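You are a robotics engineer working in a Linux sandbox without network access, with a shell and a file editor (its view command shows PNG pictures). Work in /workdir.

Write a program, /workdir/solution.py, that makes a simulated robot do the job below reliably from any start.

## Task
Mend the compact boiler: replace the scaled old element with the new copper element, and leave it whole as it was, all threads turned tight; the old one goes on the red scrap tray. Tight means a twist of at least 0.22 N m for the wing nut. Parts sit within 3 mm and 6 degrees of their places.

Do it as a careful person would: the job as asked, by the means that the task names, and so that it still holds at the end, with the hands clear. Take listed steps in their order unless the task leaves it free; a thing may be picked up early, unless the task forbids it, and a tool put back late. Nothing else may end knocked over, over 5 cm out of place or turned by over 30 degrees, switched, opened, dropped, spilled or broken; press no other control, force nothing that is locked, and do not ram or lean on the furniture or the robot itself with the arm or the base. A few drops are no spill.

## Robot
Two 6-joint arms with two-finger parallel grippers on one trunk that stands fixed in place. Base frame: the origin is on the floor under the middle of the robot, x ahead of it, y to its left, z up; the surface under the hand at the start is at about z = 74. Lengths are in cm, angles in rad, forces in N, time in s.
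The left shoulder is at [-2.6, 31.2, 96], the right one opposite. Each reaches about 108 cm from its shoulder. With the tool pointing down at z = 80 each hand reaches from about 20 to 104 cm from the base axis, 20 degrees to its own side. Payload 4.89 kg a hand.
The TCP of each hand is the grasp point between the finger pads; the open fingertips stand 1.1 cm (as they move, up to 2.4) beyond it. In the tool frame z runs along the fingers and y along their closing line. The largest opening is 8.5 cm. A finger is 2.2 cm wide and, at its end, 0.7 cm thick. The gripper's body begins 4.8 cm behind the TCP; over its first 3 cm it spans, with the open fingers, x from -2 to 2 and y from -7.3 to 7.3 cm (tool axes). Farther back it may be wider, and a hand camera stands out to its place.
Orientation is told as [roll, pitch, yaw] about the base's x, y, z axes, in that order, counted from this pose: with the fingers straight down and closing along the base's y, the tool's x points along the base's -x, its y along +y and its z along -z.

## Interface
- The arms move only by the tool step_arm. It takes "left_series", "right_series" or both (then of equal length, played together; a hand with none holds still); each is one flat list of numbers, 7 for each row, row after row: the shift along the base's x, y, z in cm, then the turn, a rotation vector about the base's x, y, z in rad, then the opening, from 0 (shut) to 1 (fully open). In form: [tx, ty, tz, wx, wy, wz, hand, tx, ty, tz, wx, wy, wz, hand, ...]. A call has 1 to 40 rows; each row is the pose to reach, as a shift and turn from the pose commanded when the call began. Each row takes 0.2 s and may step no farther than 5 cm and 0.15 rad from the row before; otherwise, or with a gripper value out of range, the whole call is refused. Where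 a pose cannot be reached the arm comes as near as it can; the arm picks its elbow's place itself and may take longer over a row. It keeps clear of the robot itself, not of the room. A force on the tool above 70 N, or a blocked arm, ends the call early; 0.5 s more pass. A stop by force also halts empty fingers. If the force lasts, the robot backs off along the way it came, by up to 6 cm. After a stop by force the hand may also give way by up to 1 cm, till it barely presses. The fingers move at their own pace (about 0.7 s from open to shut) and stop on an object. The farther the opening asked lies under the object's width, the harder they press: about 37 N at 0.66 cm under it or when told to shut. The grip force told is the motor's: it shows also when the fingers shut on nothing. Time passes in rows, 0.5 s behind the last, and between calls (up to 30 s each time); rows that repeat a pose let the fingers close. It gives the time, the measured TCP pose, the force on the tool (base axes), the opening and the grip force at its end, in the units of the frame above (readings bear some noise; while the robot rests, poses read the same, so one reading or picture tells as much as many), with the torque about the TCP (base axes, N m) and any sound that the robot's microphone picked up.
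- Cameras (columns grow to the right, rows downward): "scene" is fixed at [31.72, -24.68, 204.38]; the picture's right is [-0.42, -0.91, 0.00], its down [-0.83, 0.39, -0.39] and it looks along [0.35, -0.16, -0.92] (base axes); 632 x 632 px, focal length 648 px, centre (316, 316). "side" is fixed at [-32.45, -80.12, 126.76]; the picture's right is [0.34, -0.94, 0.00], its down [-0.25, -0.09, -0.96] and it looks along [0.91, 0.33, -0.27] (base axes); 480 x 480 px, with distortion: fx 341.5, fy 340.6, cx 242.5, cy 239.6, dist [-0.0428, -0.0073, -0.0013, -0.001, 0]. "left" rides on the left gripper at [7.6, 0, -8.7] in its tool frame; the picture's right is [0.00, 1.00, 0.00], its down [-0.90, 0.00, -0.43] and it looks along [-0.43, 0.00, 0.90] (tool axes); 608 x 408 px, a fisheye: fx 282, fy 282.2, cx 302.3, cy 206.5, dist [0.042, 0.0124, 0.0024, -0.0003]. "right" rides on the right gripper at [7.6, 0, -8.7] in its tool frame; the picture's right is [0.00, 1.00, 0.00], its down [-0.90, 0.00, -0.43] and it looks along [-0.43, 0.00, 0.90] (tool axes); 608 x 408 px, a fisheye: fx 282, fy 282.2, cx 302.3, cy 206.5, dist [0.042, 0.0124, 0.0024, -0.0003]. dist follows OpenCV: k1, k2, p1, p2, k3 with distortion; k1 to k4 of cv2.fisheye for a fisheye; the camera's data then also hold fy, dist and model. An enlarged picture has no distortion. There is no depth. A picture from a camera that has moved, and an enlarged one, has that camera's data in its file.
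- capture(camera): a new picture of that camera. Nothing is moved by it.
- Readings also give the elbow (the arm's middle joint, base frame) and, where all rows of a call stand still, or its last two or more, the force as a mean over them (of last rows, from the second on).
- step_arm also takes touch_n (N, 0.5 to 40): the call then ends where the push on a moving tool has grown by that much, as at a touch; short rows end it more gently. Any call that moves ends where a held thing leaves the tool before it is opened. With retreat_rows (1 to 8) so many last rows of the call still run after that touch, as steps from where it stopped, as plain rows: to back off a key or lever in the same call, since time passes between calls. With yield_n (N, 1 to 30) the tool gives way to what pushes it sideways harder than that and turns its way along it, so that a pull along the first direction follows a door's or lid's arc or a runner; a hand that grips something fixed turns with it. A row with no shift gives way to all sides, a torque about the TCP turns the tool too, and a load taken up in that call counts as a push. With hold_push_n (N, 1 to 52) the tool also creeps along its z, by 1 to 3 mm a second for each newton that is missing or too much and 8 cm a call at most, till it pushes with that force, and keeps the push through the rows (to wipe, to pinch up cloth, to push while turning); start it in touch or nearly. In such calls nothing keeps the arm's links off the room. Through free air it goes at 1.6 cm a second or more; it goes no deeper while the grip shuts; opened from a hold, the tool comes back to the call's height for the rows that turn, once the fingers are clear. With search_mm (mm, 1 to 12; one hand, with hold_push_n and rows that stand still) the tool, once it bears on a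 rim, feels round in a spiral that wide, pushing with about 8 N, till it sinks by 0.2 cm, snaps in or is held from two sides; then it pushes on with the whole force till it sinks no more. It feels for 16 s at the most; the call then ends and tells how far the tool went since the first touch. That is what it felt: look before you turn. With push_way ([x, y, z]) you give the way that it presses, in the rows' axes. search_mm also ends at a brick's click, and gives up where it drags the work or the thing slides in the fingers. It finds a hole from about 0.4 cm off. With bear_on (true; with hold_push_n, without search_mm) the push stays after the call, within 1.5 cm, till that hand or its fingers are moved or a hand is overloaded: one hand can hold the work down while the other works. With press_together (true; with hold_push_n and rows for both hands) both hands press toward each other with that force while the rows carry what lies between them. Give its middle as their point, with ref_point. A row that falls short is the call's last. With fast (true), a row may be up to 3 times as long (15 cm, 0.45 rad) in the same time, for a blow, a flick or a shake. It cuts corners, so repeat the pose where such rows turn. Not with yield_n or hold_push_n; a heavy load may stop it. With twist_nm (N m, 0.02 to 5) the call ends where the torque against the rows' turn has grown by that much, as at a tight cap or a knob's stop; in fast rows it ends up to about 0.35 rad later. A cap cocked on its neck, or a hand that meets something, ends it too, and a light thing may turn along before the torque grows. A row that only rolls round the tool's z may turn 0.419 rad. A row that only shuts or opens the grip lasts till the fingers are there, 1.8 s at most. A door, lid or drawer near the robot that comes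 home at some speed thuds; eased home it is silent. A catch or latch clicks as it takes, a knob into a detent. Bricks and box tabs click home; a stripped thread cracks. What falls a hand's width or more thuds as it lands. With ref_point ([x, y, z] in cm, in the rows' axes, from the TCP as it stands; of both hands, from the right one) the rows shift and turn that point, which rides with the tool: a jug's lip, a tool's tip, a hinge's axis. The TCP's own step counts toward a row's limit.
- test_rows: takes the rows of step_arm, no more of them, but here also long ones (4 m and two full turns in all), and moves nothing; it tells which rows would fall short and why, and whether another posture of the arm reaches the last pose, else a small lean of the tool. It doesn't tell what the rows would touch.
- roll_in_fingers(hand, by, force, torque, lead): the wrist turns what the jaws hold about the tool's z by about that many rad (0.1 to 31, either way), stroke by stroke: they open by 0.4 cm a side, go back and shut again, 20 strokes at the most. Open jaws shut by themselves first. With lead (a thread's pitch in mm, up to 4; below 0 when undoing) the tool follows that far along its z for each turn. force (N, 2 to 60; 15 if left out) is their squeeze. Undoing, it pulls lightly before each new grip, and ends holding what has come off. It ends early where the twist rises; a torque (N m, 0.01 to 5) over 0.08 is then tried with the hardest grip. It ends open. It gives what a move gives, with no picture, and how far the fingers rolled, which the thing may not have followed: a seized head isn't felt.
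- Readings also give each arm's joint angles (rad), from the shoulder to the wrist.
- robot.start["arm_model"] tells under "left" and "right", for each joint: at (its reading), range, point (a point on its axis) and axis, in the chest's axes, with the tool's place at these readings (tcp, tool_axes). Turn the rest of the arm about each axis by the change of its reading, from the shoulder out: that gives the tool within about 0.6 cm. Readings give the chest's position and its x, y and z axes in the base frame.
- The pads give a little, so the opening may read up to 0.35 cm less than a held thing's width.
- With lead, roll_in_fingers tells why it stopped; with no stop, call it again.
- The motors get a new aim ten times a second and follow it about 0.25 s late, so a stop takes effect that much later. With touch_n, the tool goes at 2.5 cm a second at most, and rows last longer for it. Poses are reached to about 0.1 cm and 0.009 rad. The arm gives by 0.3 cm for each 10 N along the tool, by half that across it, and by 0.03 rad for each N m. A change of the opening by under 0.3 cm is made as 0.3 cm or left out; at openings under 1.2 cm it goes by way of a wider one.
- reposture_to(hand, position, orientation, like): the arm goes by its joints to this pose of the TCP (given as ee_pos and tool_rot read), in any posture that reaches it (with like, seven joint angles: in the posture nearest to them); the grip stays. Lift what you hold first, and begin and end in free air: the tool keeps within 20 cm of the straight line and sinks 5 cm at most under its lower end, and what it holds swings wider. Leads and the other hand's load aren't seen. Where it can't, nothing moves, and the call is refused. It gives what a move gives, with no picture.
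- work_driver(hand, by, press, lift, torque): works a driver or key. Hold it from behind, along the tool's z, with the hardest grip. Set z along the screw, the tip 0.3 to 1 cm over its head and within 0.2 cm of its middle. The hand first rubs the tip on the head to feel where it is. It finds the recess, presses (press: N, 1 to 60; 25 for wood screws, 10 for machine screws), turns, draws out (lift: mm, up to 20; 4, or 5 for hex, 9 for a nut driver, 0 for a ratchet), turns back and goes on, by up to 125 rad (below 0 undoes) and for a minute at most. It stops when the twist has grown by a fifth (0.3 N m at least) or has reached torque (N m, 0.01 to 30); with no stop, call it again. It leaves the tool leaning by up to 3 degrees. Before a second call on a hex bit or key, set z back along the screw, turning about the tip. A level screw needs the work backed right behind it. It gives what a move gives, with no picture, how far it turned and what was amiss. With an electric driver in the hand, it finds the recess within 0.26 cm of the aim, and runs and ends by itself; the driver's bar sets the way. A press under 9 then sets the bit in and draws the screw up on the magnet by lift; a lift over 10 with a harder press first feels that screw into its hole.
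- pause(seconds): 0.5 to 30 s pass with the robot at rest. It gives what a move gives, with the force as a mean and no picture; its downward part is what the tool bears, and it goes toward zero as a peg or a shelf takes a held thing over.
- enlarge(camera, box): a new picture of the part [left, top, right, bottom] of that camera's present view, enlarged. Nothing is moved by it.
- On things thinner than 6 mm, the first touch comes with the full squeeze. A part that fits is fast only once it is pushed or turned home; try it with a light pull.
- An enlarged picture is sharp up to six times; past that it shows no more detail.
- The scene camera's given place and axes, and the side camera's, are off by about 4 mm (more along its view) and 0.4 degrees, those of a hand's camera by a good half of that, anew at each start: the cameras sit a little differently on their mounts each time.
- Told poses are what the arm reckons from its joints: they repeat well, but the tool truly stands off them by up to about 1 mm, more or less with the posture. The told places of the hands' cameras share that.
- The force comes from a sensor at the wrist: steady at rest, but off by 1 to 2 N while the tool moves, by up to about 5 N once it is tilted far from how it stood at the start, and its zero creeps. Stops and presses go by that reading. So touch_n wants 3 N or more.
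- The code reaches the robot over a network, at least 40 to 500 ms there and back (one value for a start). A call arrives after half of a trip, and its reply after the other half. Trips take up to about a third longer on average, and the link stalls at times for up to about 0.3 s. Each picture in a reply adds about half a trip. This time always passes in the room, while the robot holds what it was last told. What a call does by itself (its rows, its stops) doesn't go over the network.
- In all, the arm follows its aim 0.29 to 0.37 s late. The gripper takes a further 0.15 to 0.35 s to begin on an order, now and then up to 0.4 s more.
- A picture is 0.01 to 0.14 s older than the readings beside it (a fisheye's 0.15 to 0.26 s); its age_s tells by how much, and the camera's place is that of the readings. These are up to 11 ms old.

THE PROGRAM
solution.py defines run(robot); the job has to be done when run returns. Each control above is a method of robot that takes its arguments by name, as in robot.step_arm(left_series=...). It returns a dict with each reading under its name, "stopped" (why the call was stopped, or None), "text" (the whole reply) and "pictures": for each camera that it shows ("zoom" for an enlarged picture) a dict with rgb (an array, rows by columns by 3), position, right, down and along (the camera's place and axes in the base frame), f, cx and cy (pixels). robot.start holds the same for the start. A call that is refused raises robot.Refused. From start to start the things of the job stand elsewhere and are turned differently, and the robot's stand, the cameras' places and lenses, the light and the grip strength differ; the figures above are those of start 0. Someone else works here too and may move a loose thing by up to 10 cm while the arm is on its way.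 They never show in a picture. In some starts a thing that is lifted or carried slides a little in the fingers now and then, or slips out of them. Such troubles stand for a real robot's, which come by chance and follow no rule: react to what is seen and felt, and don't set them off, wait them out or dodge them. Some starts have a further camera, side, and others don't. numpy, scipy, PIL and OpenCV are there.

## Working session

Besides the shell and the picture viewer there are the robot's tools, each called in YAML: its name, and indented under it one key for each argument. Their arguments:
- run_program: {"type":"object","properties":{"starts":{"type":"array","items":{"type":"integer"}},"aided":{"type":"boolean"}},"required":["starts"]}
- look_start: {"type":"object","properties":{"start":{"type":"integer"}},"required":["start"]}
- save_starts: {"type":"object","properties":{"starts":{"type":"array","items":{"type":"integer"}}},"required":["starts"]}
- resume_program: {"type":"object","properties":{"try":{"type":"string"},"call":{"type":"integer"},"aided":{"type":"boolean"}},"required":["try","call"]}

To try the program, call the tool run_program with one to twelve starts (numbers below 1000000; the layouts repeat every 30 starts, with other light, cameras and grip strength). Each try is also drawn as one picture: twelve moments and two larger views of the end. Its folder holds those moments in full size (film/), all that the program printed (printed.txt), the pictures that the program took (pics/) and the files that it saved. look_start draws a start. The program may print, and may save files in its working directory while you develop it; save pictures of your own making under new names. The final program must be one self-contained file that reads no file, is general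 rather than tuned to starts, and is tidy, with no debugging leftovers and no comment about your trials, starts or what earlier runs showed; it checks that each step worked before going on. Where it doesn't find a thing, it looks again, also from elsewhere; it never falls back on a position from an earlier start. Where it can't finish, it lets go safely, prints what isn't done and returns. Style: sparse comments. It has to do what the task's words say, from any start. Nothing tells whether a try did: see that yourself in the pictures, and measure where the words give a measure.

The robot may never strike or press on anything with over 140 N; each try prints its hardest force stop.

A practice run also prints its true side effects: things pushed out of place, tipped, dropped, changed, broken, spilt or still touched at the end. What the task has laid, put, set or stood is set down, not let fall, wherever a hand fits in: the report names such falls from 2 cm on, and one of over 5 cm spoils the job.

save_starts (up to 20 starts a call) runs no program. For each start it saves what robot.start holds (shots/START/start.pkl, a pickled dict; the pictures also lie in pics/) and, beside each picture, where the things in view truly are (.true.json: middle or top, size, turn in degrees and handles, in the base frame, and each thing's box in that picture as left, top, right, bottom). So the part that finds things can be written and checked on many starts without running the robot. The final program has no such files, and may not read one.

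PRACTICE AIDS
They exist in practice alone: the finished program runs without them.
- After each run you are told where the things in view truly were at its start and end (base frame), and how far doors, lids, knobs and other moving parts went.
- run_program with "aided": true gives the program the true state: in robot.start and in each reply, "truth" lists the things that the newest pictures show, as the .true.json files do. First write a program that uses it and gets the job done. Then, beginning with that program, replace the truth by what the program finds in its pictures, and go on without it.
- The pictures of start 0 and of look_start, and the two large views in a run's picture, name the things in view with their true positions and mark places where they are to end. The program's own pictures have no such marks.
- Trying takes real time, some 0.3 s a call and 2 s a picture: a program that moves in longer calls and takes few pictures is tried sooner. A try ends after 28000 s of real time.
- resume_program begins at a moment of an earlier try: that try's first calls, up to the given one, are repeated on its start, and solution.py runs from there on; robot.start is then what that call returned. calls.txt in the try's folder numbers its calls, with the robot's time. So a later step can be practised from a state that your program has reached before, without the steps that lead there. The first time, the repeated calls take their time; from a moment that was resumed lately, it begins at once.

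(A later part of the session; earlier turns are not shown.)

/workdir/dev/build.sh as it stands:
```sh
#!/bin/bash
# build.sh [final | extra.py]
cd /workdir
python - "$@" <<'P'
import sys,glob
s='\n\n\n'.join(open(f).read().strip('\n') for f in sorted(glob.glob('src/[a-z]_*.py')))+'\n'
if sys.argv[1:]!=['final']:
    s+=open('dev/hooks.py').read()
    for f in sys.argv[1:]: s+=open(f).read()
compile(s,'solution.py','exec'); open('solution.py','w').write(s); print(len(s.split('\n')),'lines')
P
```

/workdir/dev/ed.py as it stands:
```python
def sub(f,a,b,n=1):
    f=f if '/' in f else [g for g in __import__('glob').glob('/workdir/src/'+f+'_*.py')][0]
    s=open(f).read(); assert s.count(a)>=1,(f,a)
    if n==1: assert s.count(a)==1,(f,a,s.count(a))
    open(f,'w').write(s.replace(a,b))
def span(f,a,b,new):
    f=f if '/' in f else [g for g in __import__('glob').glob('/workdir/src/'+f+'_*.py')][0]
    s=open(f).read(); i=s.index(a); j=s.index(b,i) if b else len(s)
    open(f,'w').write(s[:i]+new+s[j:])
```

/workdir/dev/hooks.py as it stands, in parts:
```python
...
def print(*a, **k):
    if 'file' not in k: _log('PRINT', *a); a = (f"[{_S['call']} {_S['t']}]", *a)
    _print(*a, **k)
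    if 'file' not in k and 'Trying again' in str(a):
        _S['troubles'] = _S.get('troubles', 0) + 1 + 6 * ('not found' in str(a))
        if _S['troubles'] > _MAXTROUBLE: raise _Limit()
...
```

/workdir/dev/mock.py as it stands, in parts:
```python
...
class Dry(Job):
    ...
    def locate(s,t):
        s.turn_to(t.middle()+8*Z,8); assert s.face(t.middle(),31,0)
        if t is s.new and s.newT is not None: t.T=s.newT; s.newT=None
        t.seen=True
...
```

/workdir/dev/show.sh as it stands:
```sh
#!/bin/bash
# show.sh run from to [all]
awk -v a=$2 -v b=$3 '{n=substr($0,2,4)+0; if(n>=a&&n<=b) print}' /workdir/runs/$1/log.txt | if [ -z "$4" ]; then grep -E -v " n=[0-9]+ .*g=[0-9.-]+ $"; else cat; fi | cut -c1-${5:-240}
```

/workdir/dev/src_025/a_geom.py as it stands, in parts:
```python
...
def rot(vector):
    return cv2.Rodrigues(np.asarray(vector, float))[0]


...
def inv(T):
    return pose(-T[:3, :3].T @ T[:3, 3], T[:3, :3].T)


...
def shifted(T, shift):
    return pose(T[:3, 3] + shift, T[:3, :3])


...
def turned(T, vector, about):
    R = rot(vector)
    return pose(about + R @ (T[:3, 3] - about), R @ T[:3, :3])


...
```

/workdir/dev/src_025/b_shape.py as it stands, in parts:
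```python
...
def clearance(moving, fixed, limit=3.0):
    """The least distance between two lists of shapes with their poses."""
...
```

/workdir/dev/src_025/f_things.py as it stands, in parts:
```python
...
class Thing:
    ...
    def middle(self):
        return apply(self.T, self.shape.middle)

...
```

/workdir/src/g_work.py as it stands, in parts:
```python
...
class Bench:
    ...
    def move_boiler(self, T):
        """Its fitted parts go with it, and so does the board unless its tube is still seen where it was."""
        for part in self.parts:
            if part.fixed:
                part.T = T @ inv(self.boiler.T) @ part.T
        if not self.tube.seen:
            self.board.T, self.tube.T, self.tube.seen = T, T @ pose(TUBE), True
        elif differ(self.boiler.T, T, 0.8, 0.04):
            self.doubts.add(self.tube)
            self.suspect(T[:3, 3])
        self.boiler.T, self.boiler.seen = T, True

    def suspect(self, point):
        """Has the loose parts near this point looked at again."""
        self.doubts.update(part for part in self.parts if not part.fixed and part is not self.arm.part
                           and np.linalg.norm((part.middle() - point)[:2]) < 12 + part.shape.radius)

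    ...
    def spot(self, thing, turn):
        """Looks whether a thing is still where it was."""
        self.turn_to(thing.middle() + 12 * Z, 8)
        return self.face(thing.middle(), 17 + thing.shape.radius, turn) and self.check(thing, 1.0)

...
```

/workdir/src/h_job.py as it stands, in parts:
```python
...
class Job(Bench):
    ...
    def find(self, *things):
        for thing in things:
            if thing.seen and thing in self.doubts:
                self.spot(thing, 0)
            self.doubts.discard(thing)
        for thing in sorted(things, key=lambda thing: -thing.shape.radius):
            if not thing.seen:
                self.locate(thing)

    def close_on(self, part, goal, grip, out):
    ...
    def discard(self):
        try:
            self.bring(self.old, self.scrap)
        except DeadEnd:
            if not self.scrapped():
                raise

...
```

```bash
cd /workdir && PYTHONPATH=dev python - <<'P'
from ed import *
sub('g',"self.suspect(T[:3, 3])","self.suspect(self.boiler.T[:3, 3])")
sub('h',"""        for thing in things:
            if thing.seen and thing in self.doubts:
                self.spot(thing, 0)
            self.doubts.discard(thing)
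        for thing in sorted(things, key=lambda thing: -thing.shape.radius):
            if not thing.seen:
                self.locate(thing)
""","""        \"\"\"Looks again at those that are in doubt, and then for those that are missing, the largest first.\"\"\"
        for thing in things:
            if thing.seen and thing in self.doubts:
                self.spot(thing, 0)
            self.doubts.discard(thing)
        missing = [thing for thing in things if not thing.seen]
        if missing:
            self.locate(max(missing, key=lambda thing: thing.shape.radius))
            self.find(*things)
""")
P
cat > dev/x_move.py <<'P'

_steps0 = Job.steps
_MOVES = [('take the cover off', 'boiler'), ('take the thermostat off', 'boiler'), ('take the right wing nut off', 'boiler'), ('put the old element on the scrap tray', 'tray'),
          ('fit the new element', 'new'), ('fit the new element', 'boiler'), ('fit the clamp frame', 'frame'), ('screw the left wing nut on', 'nut'),
          ('fit the cover', 'cover'), ('see that the old element is still on the tray', 'old')]
_MW = np.array([1, .7, .7, 2, 2, .7, 1.2, 1.2, 1.2, .5]); _COUNT = 3
def _move(job, what, rng):
    thing = job.nuts[0] if what == 'nut' else getattr(job, what)
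    for _ in range(200):
        d = rot(Z * rng.uniform(0, 7)) @ X * rng.uniform(4, 10)
        D = shifted(turned(thing.T, Z * rng.uniform(-0.3, 0.3), thing.middle()), d) @ inv(thing.T)
        along = [p for p in job.parts if what == 'boiler' and (p.fixed or p.middle()[2] > 90)]
        rest = [(t.shape, t.T) for t in (job.boiler, job.tray, *job.parts) if t is not thing and t not in along and not (what == 'old' and t is job.tray)]
        if clearance([(thing.shape, shifted(D @ thing.T, 0.3 * Z))], rest) > 0: break
    for t in (thing, *along): t.T = D @ t.T
    _S['troubles'] = -1
    print('MOVE', what, job.board.T[:3, :3].T @ d)
def _steps6(self):
    rng = np.random.default_rng(int(self.robot.start['pictures']['scene']['rgb'].astype(int).sum()) % 100000)
    chosen = [_MOVES[k] for k in rng.choice(len(_MOVES), _COUNT, False, _MW / _MW.sum())]
    for step in _steps0(self):
        for name, what in chosen:
            if name == step[0]: yield 'm', _move, self, what, rng
        yield step
Job.steps = _steps6
_MAXTROUBLE = 5
P
dev/build.sh && OMP_NUM_THREADS=1 timeout 500 python dev/mock.py 0 2 2>&1 | tail -2; cat dev/mock.py | head -60; dev/build.sh dev/x_move.py
```

```text
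1855 lines
   cover           right pick lean 0.20 spin  0.71 slack  1.0 | put (0.0,0.0) tilt 0.0 lean 0.20 spin  1.05 slack  4.6 w 2.6
   ok sim 639s cpu 4.3s
"""Kinematic dry run of the whole job on the known layouts: no pictures, no contact."""
import sys,json,time; sys.path.insert(0,'/workdir/dev')
import lib; from lib import *
from scipy.spatial.transform import Rotation as Rot
def truths(n):
    seen={}
    for f in glob.glob(f'/workdir/shots/{n}/pics/*.true.json'):
        d=json.load(open(f))
        for t in (d if isinstance(d,list) else d.get('things',d.get('truth',[]))): seen[t['name']]=t
    return seen
class Robot:
    class Refused(Exception): pass
    def __init__(s,n):
        s.start=pickle.load(open(f'/workdir/shots/{n}/start.pkl','rb')); s.t=0; s.job=None
        s.T={k:pose(s.start[k+'_ee_pos'],Rot.from_euler('xyz',s.start[k+'_tool_rot']).as_matrix()@DOWN) for k in('left','right')}
        s.w={'left':8.5,'right':8.5}; s.tq=0
    def step_arm(s,left_series=None,right_series=None,**kw):
        k='left' if left_series else 'right'; rows=np.array(left_series or right_series).reshape(-1,7); assert len(rows)<=40
        arm=s.job.arms[k=='right']; last=T0=s.T[k]; stopped=None
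        for r in rows:
            T=pose(T0[:3,3]+r[:3],rot(r[3:6])@T0[:3,:3]); d,a=gap(T,last)
            w=rotvec(T[:3,:3]@last[:3,:3].T)
            assert d<=5 and (a<=0.15 or (a<=0.419 and np.linalg.norm(np.cross(w,T[:3,2]))<0.03)),(d,a)
            p=arm.posture(T); assert p.slack>0.05 and abs(p.spin)<3.03,(p.slack,p.spin)
            assert abs(p.spin-arm.posture(last).spin)<1
            s.t+=0.2; last=T
            if 'touch_n' in kw and arm.part and getattr(s,'floor',None) is not None and (T@arm.held)[2,3]<s.floor+0.02: stopped='touch'; last=shifted(T,Z*(s.floor-(T@arm.held)[2,3])); break
        s.t+=0.8; s.T[k]=last; fz=0
        if getattr(s,'pulls',0)>0 and len(rows)>4 and r[6]==0: s.pulls-=1; fz=-6
        if 'twist_nm' in kw:
            s.turns-=1
            if s.turns==0: stopped='twist'; s.tq=0.15
        elif s.tq: s.tq+=0.09
        s.w[k]=r[6]*8.5 if r[6]>0 else s.gw
        return {k+'_ee_pos':last[:3,3].copy(),k+'_tool_rot':Rot.from_matrix(last[:3,:3]@DOWN).as_euler('xyz'),k+'_ft_force':[0,0,fz],k+'_ft_torque':[0,0,s.tq],k+'_opening':s.w[k],'text':'heard: snap','stopped':stopped}
class Dry(Job):
    def calibrate(s):
        for turn in -1.3,0,1.3: s.face(apply(s.boiler.T,(-1,0,92)),30 if s.cover.fixed else 23,turn)
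        s.move_boiler(s.boiler.T); s.arm.gauges.add(SHUT_BOILER if s.cover.fixed else BOILER)
    def check(s,t,reach=0): t.seen=True; return True
    def check_grip(s): return True
    def locate(s,t):
        s.turn_to(t.middle()+8*Z,8); assert s.face(t.middle(),31,0)
        if t is s.new and s.newT is not None: t.T=s.newT; s.newT=None
        t.seen=True
    def pick(s,part,grip):
        s.robot.gw=grip.width; s.robot.floor=None; s.p0=s.arm.posture(part.T@grip.pose); s.l0=np.linalg.norm(attitude(part.T@grip.pose)[1]); super().pick(part,grip)
    def lower(s,place):
        s.robot.floor=site(place)[2,3]; r=super().lower(place); s.robot.floor=None
        a=s.arm; p=a.posture(a.pose); L=inv(s.board.T)@site(place)
        print(f"   {a.part.name:15s} {a.side:5s} pick lean {s.l0:.2f} spin {s.p0.spin:5.2f} slack {s.p0.slack:4.1f} | put ({L[0,3]:.1f},{L[1,3]:.1f}) tilt {tilt(L):.1f} lean {np.linalg.norm(attitude(a.pose)[1]):.2f} spin {p.spin:5.2f} slack {p.slack:4.1f} w {a.grip.width}") if VERB else None
        return r
    def engage(s,nut,lowest): s.robot.gw=1.47; s.robot.floor=None; s.robot.tq=0; return super().engage(nut,lowest)
    def unscrew(s,nut):
        s.robot.pulls=4; super().unscrew(nut); s.p0=s.arm.posture(s.arm.pose); s.l0=np.linalg.norm(attitude(s.arm.pose)[1])
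    def tighten(s,nut): s.robot.turns=3; super().tighten(nut); s.robot.tq=0
def setup(n,newT=None):
    tr=truths(n); R=Robot(n); j=Dry(R); R.job=j
    B=flat(*tr['service cover']['centre'][:2],0,math.radians(tr['service cover']['yaw']+90))
    e=tr['new copper element']
1881 lines
```

run_program:
  starts: [162,163,164,180,181,182,183,184,185,186,187,188]
  aided: true

```text
start 162: the program ran to its end; ended at 1178 s after 411 calls; force stops 0; side effects: none; picture: runs/027_start162/film.png
truly, at the start (base frame, cm): new copper element middle [94.1, -17.1, 81.2], turned 4.0 degrees; service cover middle [81.2, 11.4, 93.6], turned -87.0 degrees; red scrap tray top [79.7, 37.8, 75.6], turned -87.0 degrees
truly, at the end (base frame, cm): new copper element middle [81.3, 11.4, 87.1], turned 93.0 degrees; service cover middle [81.3, 11.4, 93.6], turned -87.0 degrees; scaled old element middle [79.6, 37.8, 81.6], turned -177.0 degrees; red scrap tray top [79.7, 37.8, 75.6], turned -87.0 degrees
[143 462.7] MOVE tray [ 6.5  -3.65  0.  ]
[154 481.9] Trying again: the scrap tray is not where it was.
[210 604.4] MOVE nut [ 0.35 -7.3   0.  ]
[212 609.5] Trying again: the left wing nut is not where it was.
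[369 1050.9] MOVE cover [-7.41  2.88  0.  ]
[371 1056.3] Trying again: the cover is not where it was.
[411 1178.2] The boiler is mended.

start 163: the program ran to its end; ended at 1232 s after 426 calls; force stops 0; side effects: none; picture: runs/027_start163/film.png
truly, at the start (base frame, cm): new copper element middle [66.0, -40.3, 81.2], turned -90.0 degrees; service cover middle [87.7, -20.0, 93.6], turned -122.0 degrees; red scrap tray top [101.8, 2.4, 75.6], turned -122.0 degrees
truly, at the end (base frame, cm): new copper element middle [87.6, -20.2, 87.1], turned -122.0 degrees; service cover middle [87.6, -20.1, 93.6], turned -123.0 degrees; scaled old element middle [98.5, 2.1, 81.6], turned -123.0 degrees; red scrap tray top [101.8, 2.4, 75.6], turned -122.0 degrees
[166 505.5] MOVE new [3.45 4.77 0.  ]
[168 511.3] Trying again: the new element is not where it was.
[221 649.1] MOVE nut [2.97 3.4  0.  ]
[223 654.6] Trying again: the left wing nut is not where it was.
[385 1107.3] MOVE cover [-9.89 -1.2   0.  ]
[387 1112.7] Trying again: the cover is not where it was.
[426 1231.8] The boiler is mended.

start 164: the program ran to its end; ended at 1218 s after 427 calls; force stops 0; side effects: none; picture: runs/027_start164/film.png
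truly, at the start (base frame, cm): new copper element middle [75.8, -7.1, 81.2], turned -138.0 degrees; service cover middle [84.8, 20.1, 93.6], turned -96.0 degrees; red scrap tray top [87.6, 46.5, 75.6], turned -96.0 degrees
truly, at the end (base frame, cm): new copper element middle [84.9, 20.1, 87.1], turned -96.0 degrees; service cover middle [84.9, 20.1, 93.6], turned -97.0 degrees; scaled old element middle [87.6, 46.2, 81.6], turned -96.0 degrees
[9 20.9] MOVE boiler [4.83 3.98 0.  ]
[11 25.8] Trying again: the cover is not where it was.
[182 547.8] MOVE new [5.38 0.7  0.  ]
[184 554.0] Trying again: the new element is not where it was.
[384 1084.7] MOVE cover [-7.97  5.95  0.  ]
[386 1090.9] Trying again: the cover is not where it was.
[427 1218.2] The boiler is mended.

start 180: the program ran to its end; ended at 1133 s after 406 calls; force stops 0; side effects: none; picture: runs/027_start180/film.png
truly, at the start (base frame, cm): new copper element middle [73.3, -59.2, 81.2], turned -171.0 degrees; service cover middle [80.9, -31.1, 93.6], turned -125.0 degrees; red scrap tray top [95.9, -9.3, 75.6], turned -125.0 degrees
truly, at the end (base frame, cm): new copper element middle [80.9, -31.1, 87.1], turned -125.0 degrees; service cover middle [80.8, -31.1, 93.6], turned -125.0 degrees; scaled old element middle [95.7, -9.7, 81.6], turned -95.0 degrees; red scrap tray top [95.9, -9.3, 75.6], turned -125.0 degrees
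[133 424.8] MOVE tray [5.41 5.33 0.  ]
[144 444.4] Trying again: the scrap tray is not where it was.
[162 496.7] MOVE new [3.76 8.2  0.  ]
[164 502.1] Trying again: the new element is not where it was.
[364 1009.2] MOVE cover [-2.54 -8.68  0.  ]
[366 1013.6] Trying again: the cover is not where it was.
[406 1133.0] The boiler is mended.

start 181: the program ran to its end; ended at 1615 s after 485 calls; force stops 0; side effects: none; picture: runs/027_start181/film.png
truly, at the start (base frame, cm): new copper element middle [96.5, -5.8, 81.2], turned 107.0 degrees; service cover middle [87.7, 20.6, 93.6], turned -87.0 degrees; red scrap tray top [86.3, 47.1, 75.6], turned -87.0 degrees
truly, at the end (base frame, cm): new copper element middle [87.8, 20.6, 87.1], turned 94.0 degrees; service cover middle [87.8, 20.6, 93.6], turned -87.0 degrees; scaled old element middle [86.2, 47.2, 81.6], turned 123.0 degrees; red scrap tray top [86.3, 47.1, 75.6], turned -87.0 degrees
[87 313.7] MOVE boiler [-6.69 -4.41  0.  ]
[89 319.2] Trying again: the right wing nut is not seen on its stud.
[166 604.3] MOVE tray [ 9.2  -0.06  0.  ]
[177 628.6] Trying again: the scrap tray is not where it was.
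[195 684.3] Trying again: the new element is not where it was.
[472 1535.1] MOVE old [6.19 2.77 0.  ]
[485 1614.4] The boiler is mended.

start 182: the program ran to its end; ended at 2516 s after 665 calls; force stops 0; side effects: none; picture: runs/027_start182/film.png
truly, at the start (base frame, cm): new copper element middle [88.9, -29.5, 79.2], turned -2.0 degrees; service cover middle [82.7, -0.9, 93.6], turned -103.0 degrees; red scrap tray top [88.9, 24.8, 75.6], turned -103.0 degrees
truly, at the end (base frame, cm): oval gasket middle [82.8, -1.0, 90.0], turned -103.0 degrees; new copper element middle [82.8, -1.0, 87.1], turned 77.0 degrees; clamp frame middle [82.7, -1.1, 91.5], turned -103.0 degrees; wing nut middle [74.8, 6.0, 91.2], turned -13.0 degrees; wing nut middle [74.8, 3.0, 91.2], turned -13.0 degrees; stem thermostat middle [65.1, -30.6, 80.6], turned -104.0 degrees; service cover middle [72.7, 26.1, 79.4], turned -103.0 degrees; scaled old element middle [88.8, 25.0, 81.6], turned -163.0 degrees; red scrap tray top [88.9, 24.8, 75.6], turned -103.0 degrees
[141 472.8] MOVE tray [1.74 5.19 0.  ]
[153 509.6] Trying again: the scrap tray is not where it was.
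[169 557.2] MOVE boiler [2.62 4.01 0.  ]
[203 684.3] Trying again: the boiler is not where it was.
[250 911.1] Trying again: the new element has shifted against its place.
[281 955.6] MOVE nut [5.24 3.63 0.  ]
[284 971.3] Trying again: the left wing nut is not where it was.
[421 1527.0] Trying again: the left wing nut cannot be turned the right way up.
[542 2014.7] Trying again: the left wing nut cannot be turned the right way up.
[663 2501.7] Stopped: the left wing nut cannot be turned the right way up. Not done: screw the left wing nut on; screw the right wing nut on; tighten the left wing nut once more; fit the thermostat; fit the cover; see that the old element is still on the tray; take the hands away.

start 183: the program ran to its end; ended at 576 s after 201 calls; force stops 0; side effects: sh old element is still touched; picture: runs/027_start183/film.png
truly, at the start (base frame, cm): new copper element middle [85.5, -41.3, 81.2], turned 91.0 degrees; service cover middle [82.4, -11.9, 93.6], turned -102.0 degrees; red scrap tray top [88.1, 14.0, 75.6], turned -102.0 degrees
truly, at the end (base frame, cm): oval gasket middle [82.5, -11.9, 90.0], turned -103.0 degrees; new copper element middle [85.5, -41.3, 81.2], turned 91.0 degrees; clamp frame middle [72.1, -18.3, 90.9], turned -103.0 degrees; wing nut middle [75.1, -4.8, 91.2], turned -12.0 degrees; wing nut middle [74.5, -8.2, 91.2], turned -13.0 degrees; stem thermostat middle [65.4, -41.9, 80.6], turned -103.0 degrees; service cover middle [72.2, 14.9, 79.4], turned -102.0 degrees; scaled old element middle [87.6, 14.7, 83.3], turned -72.0 degrees; red scrap tray top [88.2, 14.0, 75.6], turned -102.0 degrees; scrap tray middle [88.2, 14.0, 76.7], turned -102.0 degrees; compact boiler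 middle [83.4, -12.1, 83.9], turned -103.0 degrees; repair board middle [81.3, -11.6, 79.7], turned -102.0 degrees
[133 439.2] MOVE tray [5.85 5.62 0.  ]
[151 488.8] Trying again: the scrap tray is not where it was.
[163 522.2] Trying again: the old element does not go into its place.
[168 528.5] Trying again: the old element has shifted against its place.
[174 538.8] Trying again: the old element does not go into its place.
[182 550.3] Trying again: the old element does not go into its place.
[190 562.0] Trying again: the old element does not go into its place.
[201 575.8] Trying again: the old element does not go into its place.
dev limit

start 184: the program ran to its end; ended at 695 s after 241 calls; force stops 0; side effects: sh old element is still touched; picture: runs/027_start184/film.png
truly, at the start (base frame, cm): new copper element middle [74.5, -16.6, 81.2], turned 101.0 degrees; service cover middle [80.8, 11.0, 93.6], turned -93.0 degrees; red scrap tray top [81.9, 37.4, 75.6], turned -93.0 degrees
truly, at the end (base frame, cm): oval gasket middle [80.8, 10.9, 90.0], turned -93.0 degrees; new copper element middle [74.6, -16.7, 81.2], turned 101.0 degrees; clamp frame middle [71.7, 2.7, 90.9], turned -92.0 degrees; wing nut middle [72.4, 16.7, 91.2], turned -1.0 degrees; wing nut middle [72.3, 13.2, 91.2], turned -2.0 degrees; stem thermostat middle [69.2, -21.6, 80.6], turned -78.0 degrees; service cover middle [66.2, 35.7, 79.4], turned -93.0 degrees; scaled old element middle [83.6, 38.0, 83.2], turned -123.0 degrees; red scrap tray top [82.0, 37.4, 75.6], turned -93.0 degrees; scrap tray middle [82.0, 37.4, 76.7], turned -93.0 degrees; compact boiler middle [81.8, 10.9, 83.9], turned -93.0 degrees; repair board middle [79.6, 11.0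, 79.7], turned -93.0 degrees
[87 292.3] MOVE boiler [-8.31 -2.77  0.  ]
[89 297.1] Trying again: the right wing nut is not seen on its stud.
[145 526.6] Trying again: the right wing nut has shifted against its place.
[148 530.9] Trying again: the right wing nut has shifted against its place.
[172 569.5] MOVE tray [3.19 2.84 0.  ]
[183 592.0] Trying again: the scrap tray is not where it was.
[196 632.4] Trying again: the old element does not go into its place.
[203 645.2] Trying again: the old element does not go into its place.
[217 661.8] Trying again: the old element does not go into its place.
[225 672.7] Trying again: the old element does not go into its place.
[233 683.4] Trying again: the old element does not go into its place.
[241 694.5] Trying again: the old element does not go into its place.
dev limit

start 185: the program ran to its end; ended at 1186 s after 420 calls; force stops 0; side effects: none; picture: runs/027_start185/film.png
truly, at the start (base frame, cm): new copper element middle [94.1, -12.6, 81.2], turned 104.0 degrees; service cover middle [84.9, 17.5, 93.6], turned -92.0 degrees; red scrap tray top [86.0, 44.0, 75.6], turned -92.0 degrees
truly, at the end (base frame, cm): new copper element middle [85.0, 17.4, 87.1], turned 88.0 degrees; service cover middle [85.0, 17.4, 93.6], turned -93.0 degrees; scaled old element middle [86.0, 43.7, 81.6], turned -93.0 degrees; red scrap tray top [86.0, 43.9, 75.6], turned -92.0 degrees
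[178 513.9] MOVE frame [ 4.72 -7.7   0.  ]
[180 519.0] Trying again: the clamp frame is not where it was.
[210 616.7] MOVE nut [-5.32  4.26  0.  ]
[212 622.1] Trying again: the left wing nut is not where it was.
[375 1062.8] MOVE cover [-6.82  0.82  0.  ]
[377 1067.8] Trying again: the cover is not where it was.
[420 1186.1] The boiler is mended.

start 186: the program ran to its end; ended at 1570 s after 440 calls; force stops 1, the hardest at 87 N; side effects: sh nut1 is still touched; picture: runs/027_start186/film.png
truly, at the start (base frame, cm): new copper element middle [92.2, -3.1, 81.4], turned -61.0 degrees; service cover middle [81.6, 23.2, 93.6], turned -81.0 degrees; red scrap tray top [77.5, 49.4, 75.6], turned -81.0 degrees
truly, at the end (base frame, cm): oval gasket middle [82.0, 23.3, 90.4], turned -84.0 degrees; new copper element middle [82.2, 23.4, 87.5], turned -84.0 degrees; clamp frame middle [82.0, 23.3, 91.9], turned -85.0 degrees; wing nut middle [73.4, 26.9, 91.4], turned 3.0 degrees; wing nut middle [73.9, 24.7, 91.0], turned 2.0 degrees; stem thermostat middle [76.6, -11.0, 80.6], turned -82.0 degrees; service cover middle [62.3, 44.4, 79.4], turned -81.0 degrees; scaled old element middle [77.5, 49.3, 81.6], turned -141.0 degrees; red scrap tray top [77.6, 49.4, 75.6], turned -81.0 degrees; compact boiler middle [83.2, 23.4, 84.3], turned -85.0 degrees; repair board middle [80.5, 23.0, 79.7], turned -81.0 degrees; scrap tray middle [77.6, 49.4, 76.7], turned -81.0 degrees
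[133 449.4] MOVE tray [7.61 2.12 0.  ]
[144 470.4] Trying again: the scrap tray is not where it was.
[160 514.9] MOVE boiler [-7.48  1.03  0.  ]
[161 519.2] Trying again: the hand was stopped on its way.
[172 540.8] Trying again: the boiler is not where it was.
[248 906.7] Trying again: the new element sits askew.
[271 944.6] Trying again: the new element sits askew.
[312 1027.0] MOVE nut [-5.69  1.    0.  ]
[314 1033.1] Trying again: the left wing nut is not where it was.
[334 1116.5] Trying again: the fingers met something on their way to the left wing nut.
[354 1198.3] Trying again: the fingers met something on their way to the left wing nut.
[380 1326.6] Trying again: the fingers met something on their way to the left wing nut.
[400 1407.6] Trying again: the fingers met something on their way to the left wing nut.
[420 1488.9] Trying again: the fingers met something on their way to the left wing nut.
[440 1570.3] Trying again: the fingers met something on their way to the left wing nut.
dev limit

start 187: the program ran to its end; ended at 1269 s after 426 calls; force stops 0; side effects: none; picture: runs/027_start187/film.png
truly, at the start (base frame, cm): new copper element middle [99.4, -6.6, 81.2], turned -134.0 degrees; service cover middle [86.6, 20.3, 93.6], turned -85.0 degrees; red scrap tray top [84.2, 46.7, 75.6], turned -85.0 degrees; scrap tray middle [84.2, 46.7, 76.7], turned -85.0 degrees
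truly, at the end (base frame, cm): new copper element middle [86.6, 20.3, 87.1], turned -85.0 degrees; service cover middle [86.6, 20.3, 93.6], turned -85.0 degrees; scaled old element middle [84.3, 46.5, 81.6], turned -85.0 degrees; red scrap tray top [84.2, 46.7, 75.6], turned -85.0 degrees
[87 290.7] MOVE boiler [ 9.74 -0.89  0.  ]
[89 295.6] Trying again: the right wing nut is not seen on its stud.
[182 589.6] MOVE new [6.06 4.89 0.  ]
[191 623.5] Trying again: the new element is not where it was.
[384 1140.0] MOVE cover [-7.64  3.6   0.  ]
[386 1145.5] Trying again: the cover is not where it was.
[426 1268.7] The boiler is mended.

start 188: the program ran to its end; ended at 1189 s after 418 calls; force stops 0; side effects: none; picture: runs/027_start188/film.png
truly, at the start (base frame, cm): new copper element middle [90.1, -2.5, 81.3], turned 27.0 degrees; service cover middle [80.0, 25.2, 93.6], turned -88.0 degrees; red scrap tray top [78.9, 51.6, 75.6], turned -88.0 degrees
truly, at the end (base frame, cm): new copper element middle [80.1, 25.2, 87.1], turned 93.0 degrees; service cover middle [80.0, 25.2, 93.6], turned -88.0 degrees; scaled old element middle [78.9, 51.5, 81.6], turned -88.0 degrees; red scrap tray top [78.9, 51.6, 75.6], turned -88.0 degrees
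[9 20.9] MOVE boiler [5.05 1.45 0.  ]
[11 25.9] Trying again: the cover is not where it was.
[171 522.4] MOVE new [-5.33 -1.62  0.  ]
[173 528.8] Trying again: the new element is not where it was.
[224 664.6] MOVE nut [-7.48 -5.48  0.  ]
[226 669.8] Trying again: the left wing nut is not where it was.
[418 1188.9] The boiler is mended.
```

```bash
cd /workdir && dev/show.sh 027_start183 133 176 "" 230; echo ======; dev/show.sh 027_start184 172 204 "" 230
```

```text
[ 133  439.2] check clamp frame: seen 0.53 at [-8.63 -8.58 90.2 ] yaw -0.2 moved [0.02 0.01 0.  ] ERR [-0.08 -0.02 -0.01] yaw -0.1 tilt 0.0/0 
[ 133  439.2] PRINT MOVE tray [5.85 5.62 0.  ]
[ 140  462.0] calibrate boiler: seen 0.68 at [ 0.25 -0.05  0.  ] yaw 0.1 moved [ 0.06 -0.06  0.  ] ERR [-1.11  0.17  0.3 ] yaw 0.2 tilt 0.0/0 [-0.17  0.39  0.2   0.05  0.14  0.19]
[ 140  462.0] >> pick old element (2.16, 0.15)
[ 142  470.2] check old element: seen 0.68 at [ 0.23  0.02 90.2 ] yaw -0.3 moved [-0.    0.07  0.  ] ERR [ 0.08 -0.02  0.  ] yaw -0.2 tilt 0.0/0 
[ 148  481.8] >> put ('scrap tray', array([0.  , 0.  , 9.59]), 0.0)
[ 148  481.8] >> lower ('scrap tray', array([0.  , 0.  , 9.59]), 0.0)
[ 150  488.8] check_grip old element: seen 0.59 at [ 5.79 32.25 87.41] yaw 35.6 moved [-0.06  0.08  0.07] ERR [0.04 0.03 0.11] yaw -0.4 tilt 1.2/1 
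[ 151  488.8] check scrap tray: seen 0.05 at [ 5.85 31.96 75.2 ] yaw 3.1 moved [-0.04 -0.15  0.  ] ERR [7.   3.95 0.  ] yaw 2.2 tilt 0.0/0 
[ 151  488.8] PRINT Trying again: the scrap tray is not where it was.
[ 151  488.8] >> locate scrap tray
[ 153  495.8] scan scrap tray cpu 3 0.70 [ 0.05 26.74 76.54] t0.00 | 0.63 [ 0.05 26.68 76.53] t0.00 | 0.54 [ 0.26 23.29 79.5 ] t0.00 | 0.54 [ 0.26 23.29 79.5 ] t0.00 ERR [ 0.18  0.16 -0.16] yaw -0.8 tilt 0.0/0
[ 157  509.3] measure scrap tray cpu 3 0.65 [-0.41 27.37 75.91] t0.00 | 0.57 [ 0.07 26.54 76.6 ] t0.00 | 0.57 [ 0.07 26.54 76.6 ] t0.00 | 0.57 [ 0.07 26.54 76.6 ] t0.00 ERR [-0.13  0.87 -0.79] yaw 89.0 tilt 0.0/0
[ 157  509.3] >> put ('scrap tray', array([ 0.  , -0.  ,  9.59]), 0.0)
[ 157  509.3] >> lower ('scrap tray', array([ 0.  , -0.  ,  9.59]), 0.0)
[ 159  516.7] check_grip old element: seen 0.57 at [-0.37 27.43 86.52] yaw 30.2 moved [-0.02 -0.    0.02] ERR [0.02 0.05 0.12] yaw -0.8 tilt 0.5/1 
[ 160  516.7] check scrap tray: seen 0.61 at [-0.69 27.09 74.41] yaw 90.0 moved [-0.33 -0.21  0.  ] ERR [-0.46  0.66 -0.79] yaw 89.1 tilt 0.0/0 
[ 162  520.6]    l n=8 {'touch_n': 3.5} p=[-1.16 26.93 88.33] r=[ 0.01 -0.33 -0.26] f=[-1.1 -0.4 -3.1] tz=0.02 w=2.16 g=44.4 stopped in row 3 (left hand): the force on the tool changed by as much as was asked
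[ 162  520.6] << lower False height 0.87 ERR [ 0.09 -0.01  0.17] yaw -0.7 tilt 0.3/0
[ 163  522.2] PRINT Trying again: the old element does not go into its place.
[ 165  525.0] check cover: seen 0.75 at [-15.77  23.9   75.2 ] yaw -0.1 moved [ 0.22 -0.08  0.  ] ERR [ 0.13  0.03 -0.03] yaw -1.1 tilt 0.0/0 
[ 165  525.0] >> put ('scrap tray', array([ 0.  , -0.  ,  9.59]), 0.0)
[ 165  525.0] >> lower ('scrap tray', array([ 0.  , -0.  ,  9.59]), 0.0)
[ 167  528.5] check_grip old element: seen 0.47 at [-0.43 27.16 86.41] yaw 41.3 moved [ 0.31 -0.02 -0.05] ERR [0.54 0.04 0.16] yaw -1.6 tilt 10.0/4 
[ 168  528.5] check scrap tray: seen 0.59 at [-0.65 27.12 74.41] yaw 90.0 moved [0.05 0.02 0.  ] ERR [-0.42  0.68 -0.79] yaw 89.1 tilt 0.0/0 
[ 168  528.5] PRINT Trying again: the old element has shifted against its place.
[ 168  528.5] >> put ('scrap tray', array([ 0.  , -0.  ,  9.59]), 0.0)
[ 168  528.5] >> lower ('scrap tray', array([ 0.  , -0.  ,  9.59]), 0.0)
[ 170  533.3] check_grip old element: seen 0.49 at [-0.74 27.11 86.63] yaw 30.4 moved [-0.04  0.04  0.06] ERR [0.44 0.01 0.13] yaw -1.5 tilt 0.9/6 
[ 171  533.3] check scrap tray: seen 0.61 at [-0.66 27.17 74.41] yaw 90.1 moved [-0.    0.06  0.  ] ERR [-0.42  0.74 -0.79] yaw 89.1 tilt 0.0/0 
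[ 173  537.2]    l n=8 {'touch_n': 3.5} p=[-0.77 27.2  88.48] r=[-0.02 -0.17 -0.47] f=[-0.7 -0.4 -2.9] tz=0.02 w=2.04 g=44.0 stopped in row 3 (left hand): the force on the tool changed by as much as was asked
[ 173  537.2] << lower False height 0.96 ERR [ 0.48 -0.    0.16] yaw -1.0 tilt 0.5/5
[ 174  538.8] PRINT Trying again: the old element does not go into its place.
[ 176  541.7] check cover: seen 0.75 at [-15.76  23.87  75.2 ] yaw -0.1 moved [-0.   -0.03  0.  ] ERR [ 0.13  0.   -0.03] yaw -1.0 tilt 0.0/0 
[ 176  541.7] >> put ('scrap tray', array([ 0.  , -0.  ,  9.59]), 0.0)
[ 176  541.7] >> lower ('scrap tray', array([ 0.  , -0.  ,  9.59]), 0.0)
======
[ 172  569.5] check clamp frame: seen 0.50 at [-8.54 -8.76 90.2 ] yaw 0.5 moved [ 0.02 -0.04  0.  ] ERR [ 0.13 -0.   -0.01] yaw -0.4 tilt 0.0/0 
[ 172  569.5] PRINT MOVE tray [3.19 2.84 0.  ]
[ 172  569.5] >> pick old element (2.16, 0.0)
[ 174  575.7] check old element: seen 0.53 at [ 0.05  0.05 90.2 ] yaw 0.6 moved [-0.14  0.11  0.  ] ERR [0.06 0.15 0.  ] yaw 0.7 tilt 0.0/0 
[ 180  587.1] >> put ('scrap tray', array([0.  , 0.  , 9.59]), 0.0)
[ 180  587.1] >> lower ('scrap tray', array([0.  , 0.  , 9.59]), 0.0)
[ 182  592.0] check_grip old element: seen 0.63 at [ 3.08 29.4  87.48] yaw 1.3 moved [-0.06  0.03  0.08] ERR [0.01 0.13 0.18] yaw 0.3 tilt 0.5/1 
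[ 183  592.0] check scrap tray: seen 0.15 at [ 2.98 29.11 75.2 ] yaw 0.0 moved [-0.22 -0.23  0.  ] ERR [3.29 2.51 0.  ] yaw 0.0 tilt 0.0/0 
[ 183  592.0] PRINT Trying again: the scrap tray is not where it was.
[ 183  592.0] >> locate scrap tray
[ 187  604.1] scan scrap tray cpu 6 0.56 [-0.11 26.55 76.58] t0.00 | 0.56 [-0.11 26.55 76.58] t0.00 | 0.56 [-0.11 26.55 76.58] t0.00 | 0.56 [-0.11 26.56 76.58] t0.00 ERR [ 0.07  0.13 -0.12] yaw 0.6 tilt 0.0/0
[ 191  620.5] measure scrap tray cpu 2 0.50 [ 1.   27.37 75.88] t0.00 | 0.50 [ 1.   27.37 75.88] t0.00 | 0.45 [-0.13 26.58 76.73] t0.00 | 0.45 [-0.13 26.58 76.73] t0.00 ERR [ 1.23  0.88 -0.82] yaw -89.6 tilt 0.0/0
[ 191  620.5] >> put ('scrap tray', array([-0.  ,  0.  ,  9.59]), 0.0)
[ 191  620.5] >> lower ('scrap tray', array([-0.  ,  0.  ,  9.59]), 0.0)
[ 193  627.8] check_grip old element: seen 0.30 at [ 1.14 27.58 85.95] yaw -154.0 moved [ 0.16  0.21 -0.63] ERR [ 0.42 -0.25  1.16] yaw -5.0 tilt 5.1/3 
[ 194  627.8] check scrap tray: seen 0.57 at [ 1.15 27.68 74.38] yaw 90.3 moved [0.16 0.31 0.  ] ERR [ 1.39  1.19 -0.82] yaw -89.7 tilt 0.0/0 
[ 195  631.1]    l n=4 {'touch_n': 5} p=[ 0.94 27.35 89.59] r=[-0.    0.01 -1.88] f=[-1.   0.3 -0.6] tz=0.02 w=2.04 g=50.1 stopped in row 3 (left hand): the force on the tool changed by as much as was asked
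[ 195  631.1] << lower False height 2.57 ERR [ 0.04 -0.29  1.75] yaw -0.9 tilt 0.3/2
[ 196  632.4] PRINT Trying again: the old element does not go into its place.
[ 198  637.4] check cover: seen 0.64 at [-15.75  24.04  75.2 ] yaw -0.2 moved [0.22 0.05 0.  ] ERR [ 0.13  0.13 -0.03] yaw -0.1 tilt 0.0/0 
[ 198  637.4] >> put ('scrap tray', array([-0.  , -0.  ,  9.59]), 0.0)
[ 198  637.4] >> lower ('scrap tray', array([-0.  , -0.  ,  9.59]), 0.0)
[ 200  640.7] check_grip old element: seen 0.26 at [ 0.82 27.66 85.93] yaw -35.0 moved [-0.32  0.05 -0.6 ] ERR [-0.49  0.05  1.16] yaw -6.0 tilt 7.8/2 
[ 201  640.7] check scrap tray: seen 0.36 at [ 1.19 27.27 74.38] yaw 90.2 moved [ 0.02 -0.42  0.  ] ERR [ 1.41  0.77 -0.82] yaw -89.8 tilt 0.0/0 
[ 202  644.0]    l n=4 {'touch_n': 5} p=[ 1.22 27.57 89.57] r=[-0.    0.    0.22] f=[-0.8  0.1 -1. ] tz=0.05 w=2.04 g=49.7 stopped in row 3 (left hand): the force on the tool changed by as much as was asked
[ 202  644.0] << lower False height 2.55 ERR [0.21 0.22 1.73] yaw -0.6 tilt 0.1/2
[ 203  645.2] PRINT Trying again: the old element does not go into its place.
```

```bash
cd /workdir && dev/show.sh 027_start182 200 330 "" 215 | grep -v "^.\{14\}   [lr] n=" | head -70
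```

```text
[ 200  679.4] >> put ('boiler', array([ 0. ,  0. , 90.2]), 0.0)
[ 200  679.4] >> lower ('boiler', array([ 0. ,  0. , 90.2]), 0.0)
[ 202  684.3] check_grip new element: seen 0.68 at [  2.74   4.16 101.8 ] yaw 8.0 moved [-0.01 -0.01  0.07] ERR [-0.04 -0.04  0.1 ] yaw 0.3 tilt 1.2/1 
[ 203  684.3] check boiler: seen 0.11 at [2.65 3.86 0.  ] yaw 8.7 moved [-0.15 -0.22  0.  ] ERR [2.13 3.37 0.3 ] yaw 8.0 tilt 0.0/0 
[ 203  684.3] PRINT Trying again: the boiler is not where it was.
[ 203  684.3] >> locate boiler
[ 209  697.9] calibrate boiler: seen 0.66 at [-0.03  0.    0.  ] yaw 0.3 moved [-3.67 -3.33  0.  ] ERR [-1.38  0.3   0.3 ] yaw -0.3 tilt 0.0/0 [-0.05 -0.04 -0.01 -0.24  0.27  0.05]
[ 211  704.9] check tube hidden
[ 213  710.0] check left wing nut: seen 0.28 at [-5.93  7.4  90.2 ] yaw 176.9 moved [ 0.83 -0.69  0.  ] ERR [3.22 1.21 0.05] yaw 85.3 tilt 0.0/0 
[ 215  712.9] check right wing nut: seen 0.25 at [-5.88  5.92 90.2 ] yaw -2.3 moved [0.56 1.21 0.  ] ERR [ 2.92 -0.24  0.05] yaw 86.0 tilt 0.0/0 
[ 217  716.2] check clamp frame: seen 0.11 at [-3.96 -6.65 90.2 ] yaw 10.4 moved [ 0.45 -1.02  0.  ] ERR [ 5.03  0.68 -0.01] yaw 10.7 tilt 0.0/0 
[ 217  716.2] >> locate clamp frame
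[ 223  731.5] scan clamp frame cpu 19 0.48 [-8.79 -8.54 90.95] t0.02 | 0.47 [-8.8  -8.55 90.95] t0.02 | 0.47 [-8.8  -8.57 90.93] t0.02 | 0.44 [-8.79 -8.58 90.89] t0.03 ERR [-0.12 -0.01  0.05] yaw 0.6 tilt 1.4/0
[ 227  772.4] measure clamp frame cpu 7 0.53 [-8.77 -8.52 91.03] t0.02 | 0.52 [-8.7  -8.52 91.13] t0.08 | 0.49 [-8.81 -8.54 90.93] t0.04 | 0.39 [-8.87 -8.51 89.97] t2.94 ERR [-0.09  0.    0.13] yaw -0.1 tilt 1.0/0
[ 227  772.4] >> locate left wing nut
[ 233  797.8] scan left wing nut cpu 9 0.56 [-8.88  5.39 91.35] t0.01 | 0.56 [-8.88  5.39 91.35] t0.01 | 0.56 [-8.88  5.39 91.35] t0.01 | 0.56 [-8.88  5.39 91.36] t0.01 ERR [-0.11 -0.05  0.15] yaw -1.0 tilt 0.5/0
[ 237  838.9] measure left wing nut cpu 3 0.57 [-8.86  5.38 91.54] t0.01 | 0.56 [-8.86  5.38 91.53] t0.01 | 0.54 [-8.86  5.39 91.51] t0.01 | 0.52 [-8.87  5.39 91.5 ] t0.01 ERR [-0.09 -0.06  0.34] yaw -0.7 tilt 0.6/0
[ 237  838.9] >> locate right wing nut
[ 243  861.0] scan right wing nut cpu 9 0.51 [-8.72  1.92 91.58] t0.01 | 0.51 [-8.72  1.92 91.58] t0.01 | 0.50 [-8.71  1.92 91.55] t0.00 | 0.50 [-8.71  1.92 91.54] t0.00 ERR [-0.18 -0.06  0.38] yaw -0.3 tilt 0.3/0
[ 247  902.1] measure right wing nut cpu 3 0.60 [-8.76  1.93 91.54] t0.01 | 0.53 [-8.6   1.93 91.61] t0.01 | 0.53 [-8.6   1.94 91.61] t0.01 | 0.53 [-8.6   1.93 91.62] t0.01 ERR [-0.21 -0.04  0.34] yaw -0.0 tilt 0.8/
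[ 247  902.1] >> put ('boiler', array([ 0. ,  0. , 90.2]), 0.0)
[ 247  902.1] >> lower ('boiler', array([ 0. ,  0. , 90.2]), 0.0)
[ 249  911.1] check_grip new element: seen 0.70 at [  0.14   0.31 101.29] yaw 16.4 moved [ 0.32  0.26 -0.39] ERR [-0.   -0.01  0.21] yaw -0.3 tilt 7.3/7 
[ 250  911.1] check boiler: seen 0.65 at [-0.01 -0.03  0.  ] yaw 0.4 moved [ 0.02 -0.04  0.  ] ERR [-1.36  0.25  0.3 ] yaw -0.2 tilt 0.0/0 
[ 250  911.1] PRINT Trying again: the new element has shifted against its place.
[ 250  911.1] >> put ('boiler', array([ 0. ,  0. , 90.2]), 0.0)
[ 250  911.1] >> lower ('boiler', array([ 0. ,  0. , 90.2]), 0.0)
[ 252  915.4] check_grip new element: seen 0.70 at [  0.06   0.02 101.71] yaw 0.7 moved [ 0.01  0.01 -0.05] ERR [-0.    0.03  0.21] yaw 0.0 tilt 0.3/0 
[ 253  915.4] check boiler: seen 0.63 at [0.08 0.02 0.  ] yaw 0.2 moved [0.09 0.03 0.  ] ERR [-1.27  0.28  0.3 ] yaw -0.4 tilt 0.0/0 
[ 256  921.5] check_grip new element: seen 0.73 at [ 0.09 -0.05 92.37] yaw 0.1 moved [ 0.01 -0.01  0.02] ERR [ 0.02 -0.05  0.17] yaw 0.5 tilt 0.1/0 
[ 257  921.5] check boiler: seen 0.58 at [ 0.17 -0.02  0.  ] yaw 0.4 moved [ 0.08 -0.06  0.  ] ERR [-1.19  0.23  0.3 ] yaw -0.3 tilt 0.0/0 
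[ 260  926.0] << lower True height 0.19 ERR [0.01 0.01 0.19] yaw -0.0 tilt 0.2/0
[ 263  930.0] check new element: seen 0.61 at [ 0.17  0.08 90.2 ] yaw 0.7 moved [0.01 0.06 0.  ] ERR [0.02 0.06 0.  ] yaw 0.1 tilt 0.0/0 
[ 264  930.0] check boiler: seen 0.64 at [0.13 0.01 0.  ] yaw 0.2 moved [-0.03  0.04  0.  ] ERR [-1.22  0.27  0.3 ] yaw -0.5 tilt 0.0/0 
[ 264  930.0] >> pick clamp frame (5.6, 0.0)
[ 266  934.4] check clamp frame: seen 0.60 at [-8.7  -8.41 90.2 ] yaw -0.4 moved [0.09 0.08 0.  ] ERR [ 0.    0.1  -0.01] yaw -0.1 tilt 0.0/0 
[ 271  943.2] >> put ('boiler', array([ 0. ,  0. , 90.8]), 0.0)
[ 271  943.2] >> lower ('boiler', array([ 0. ,  0. , 90.8]), 0.0)
[ 273  945.9] check_grip clamp frame: seen 0.63 at [ 0.15  0.02 94.41] yaw 0.1 moved [0.04 0.02 0.17] ERR [0.  0.1 0.1] yaw -0.5 tilt 0.6/0 
[ 274  945.9] check boiler: seen 0.63 at [0.11 0.07 0.  ] yaw -0.0 moved [-0.    0.06  0.  ] ERR [-1.22  0.33  0.3 ] yaw -0.7 tilt 0.0/0 
[ 277  951.6] << lower True height 0.18 ERR [0.07 0.14 0.17] yaw -0.5 tilt 0.3/0
[ 280  955.6] check clamp frame: seen 0.52 at [ 0.09  0.02 90.8 ] yaw 0.2 moved [-0.04 -0.01  0.  ] ERR [ 0.04  0.12 -0.01] yaw -0.5 tilt 0.0/0 
[ 281  955.6] check boiler: seen 0.71 at [0.11 0.07 0.  ] yaw 0.0 moved [-0.01  0.    0.  ] ERR [-1.23  0.33  0.3 ] yaw -0.6 tilt 0.0/0 
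[ 281  955.6] PRINT MOVE nut [5.24 3.63 0.  ]
[ 281  955.6] >> tighten left wing nut
[ 282  963.3] >> pick left wing nut (1.47, 0.0)
[ 284  971.3] check left wing nut: seen 0.21 at [-5.18  9.98 90.49] yaw -54.0 moved [-1.29  1.32  0.  ] ERR [4.57 3.53 0.34] yaw 34.4 tilt 0.0/0 
[ 284  971.3] PRINT Trying again: the left wing nut is not where it was.
[ 285  974.8] >> tighten left wing nut
[ 285  974.8] >> locate left wing nut
[ 291  988.7] scan left wing nut cpu 8 0.73 [-8.87  5.47 91.33] t0.00 | 0.73 [-8.87  5.47 91.33] t0.00 | 0.73 [-8.87  5.47 91.33] t0.00 | 0.73 [-8.87  5.47 91.33] t0.00 ERR [-0.08  0.03  0.13] yaw -0.6 tilt 0.1/0
[ 295 1030.1] measure left wing nut cpu 3 0.79 [-8.82  5.49 91.31] t0.00 | 0.79 [-8.82  5.49 91.31] t0.00 | 0.79 [-8.82  5.49 91.31] t0.00 | 0.79 [-8.82  5.49 91.31] t0.00 ERR [-0.03  0.03  0.11] yaw -0.1 tilt 0.2/0
[ 297 1038.6] check cover: seen 0.75 at [-16.15  24.    75.2 ] yaw 0.4 moved [-0.08  0.05  0.  ] ERR [-0.09  0.05 -0.03] yaw -0.3 tilt 0.0/0 
[ 299 1042.3] check right wing nut: seen 0.85 at [-8.67  2.1  90.49] yaw -89.2 moved [0.14 0.15 0.  ] ERR [-0.08  0.1   0.34] yaw 0.2 tilt 0.0/0 
[ 301 1046.4] check old element: seen 0.62 at [-0.27 26.7  84.79] yaw -59.6 moved [-0.06  0.02  0.  ] ERR [-0.12  0.02  0.1 ] yaw -0.2 tilt 0.0/1 
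[ 301 1046.4] >> pick left wing nut (3.5, 0.5)
[ 303 1065.4] check left wing nut: seen 0.92 at [-8.8   5.42 90.2 ] yaw -88.5 moved [ 0.01 -0.07  0.  ] ERR [-0.03 -0.04  0.06] yaw -0.1 tilt 0.0/0 
[ 308 1074.0] >> put ('boiler', array([-9.3,  5. , 90.2]), 0.0)
[ 308 1074.0] >> lower ('boiler', array([-9.3,  5. , 90.2]), 0.0)
[ 310 1076.3] check_grip left wing nut: seen 0.89 at [-9.13  5.02 92.71] yaw -90.0 moved [-0.02 -0.02  0.06] ERR [-0.03  0.06  0.06] yaw 0.4 tilt 0.6/0 
[ 311 1076.3] check boiler: seen 0.71 at [0.09 0.09 0.  ] yaw 0.6 moved [-0.01  0.02  0.  ] ERR [-1.24  0.35  0.3 ] yaw -0.1 tilt 0.0/0 
[ 313 1080.3] << lower True height 0.05 ERR [-0.01  0.07  0.1 ] yaw -0.2 tilt 0.3/0
[ 315 1084.3] >> locate left wing nut
[ 321 1096.2] scan left wing nut cpu 8 0.72 [-9.35  4.99 91.31] t0.01 | 0.72 [-9.35  4.99 91.31] t0.01 | 0.72 [-9.35  4.99 91.31] t0.01 | 0.72 [-9.35  4.99 91.31] t0.01 ERR [-0.07  0.07  0.11] yaw -0.4 tilt 0.6/0
[ 325 1137.3] measure left wing nut cpu 3 0.79 [-9.37  5.04 91.32] t0.00 | 0.79 [-9.37  5.04 91.32] t0.00 | 0.79 [-9.37  5.04 91.32] t0.00 | 0.79 [-9.37  5.04 91.32] t0.00 ERR [-0.07  0.12  0.12] yaw -0.4 tilt 0.3/0
[ 325 1137.3] >> pick left wing nut (3.5, 0.5)
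[ 327 1163.0] check left wing nut: seen 0.92 at [-9.27  4.95 90.2 ] yaw -89.3 moved [ 0.07 -0.11  0.  ] ERR [0.   0.02 0.06] yaw 0.1 tilt 0.0/0 
```

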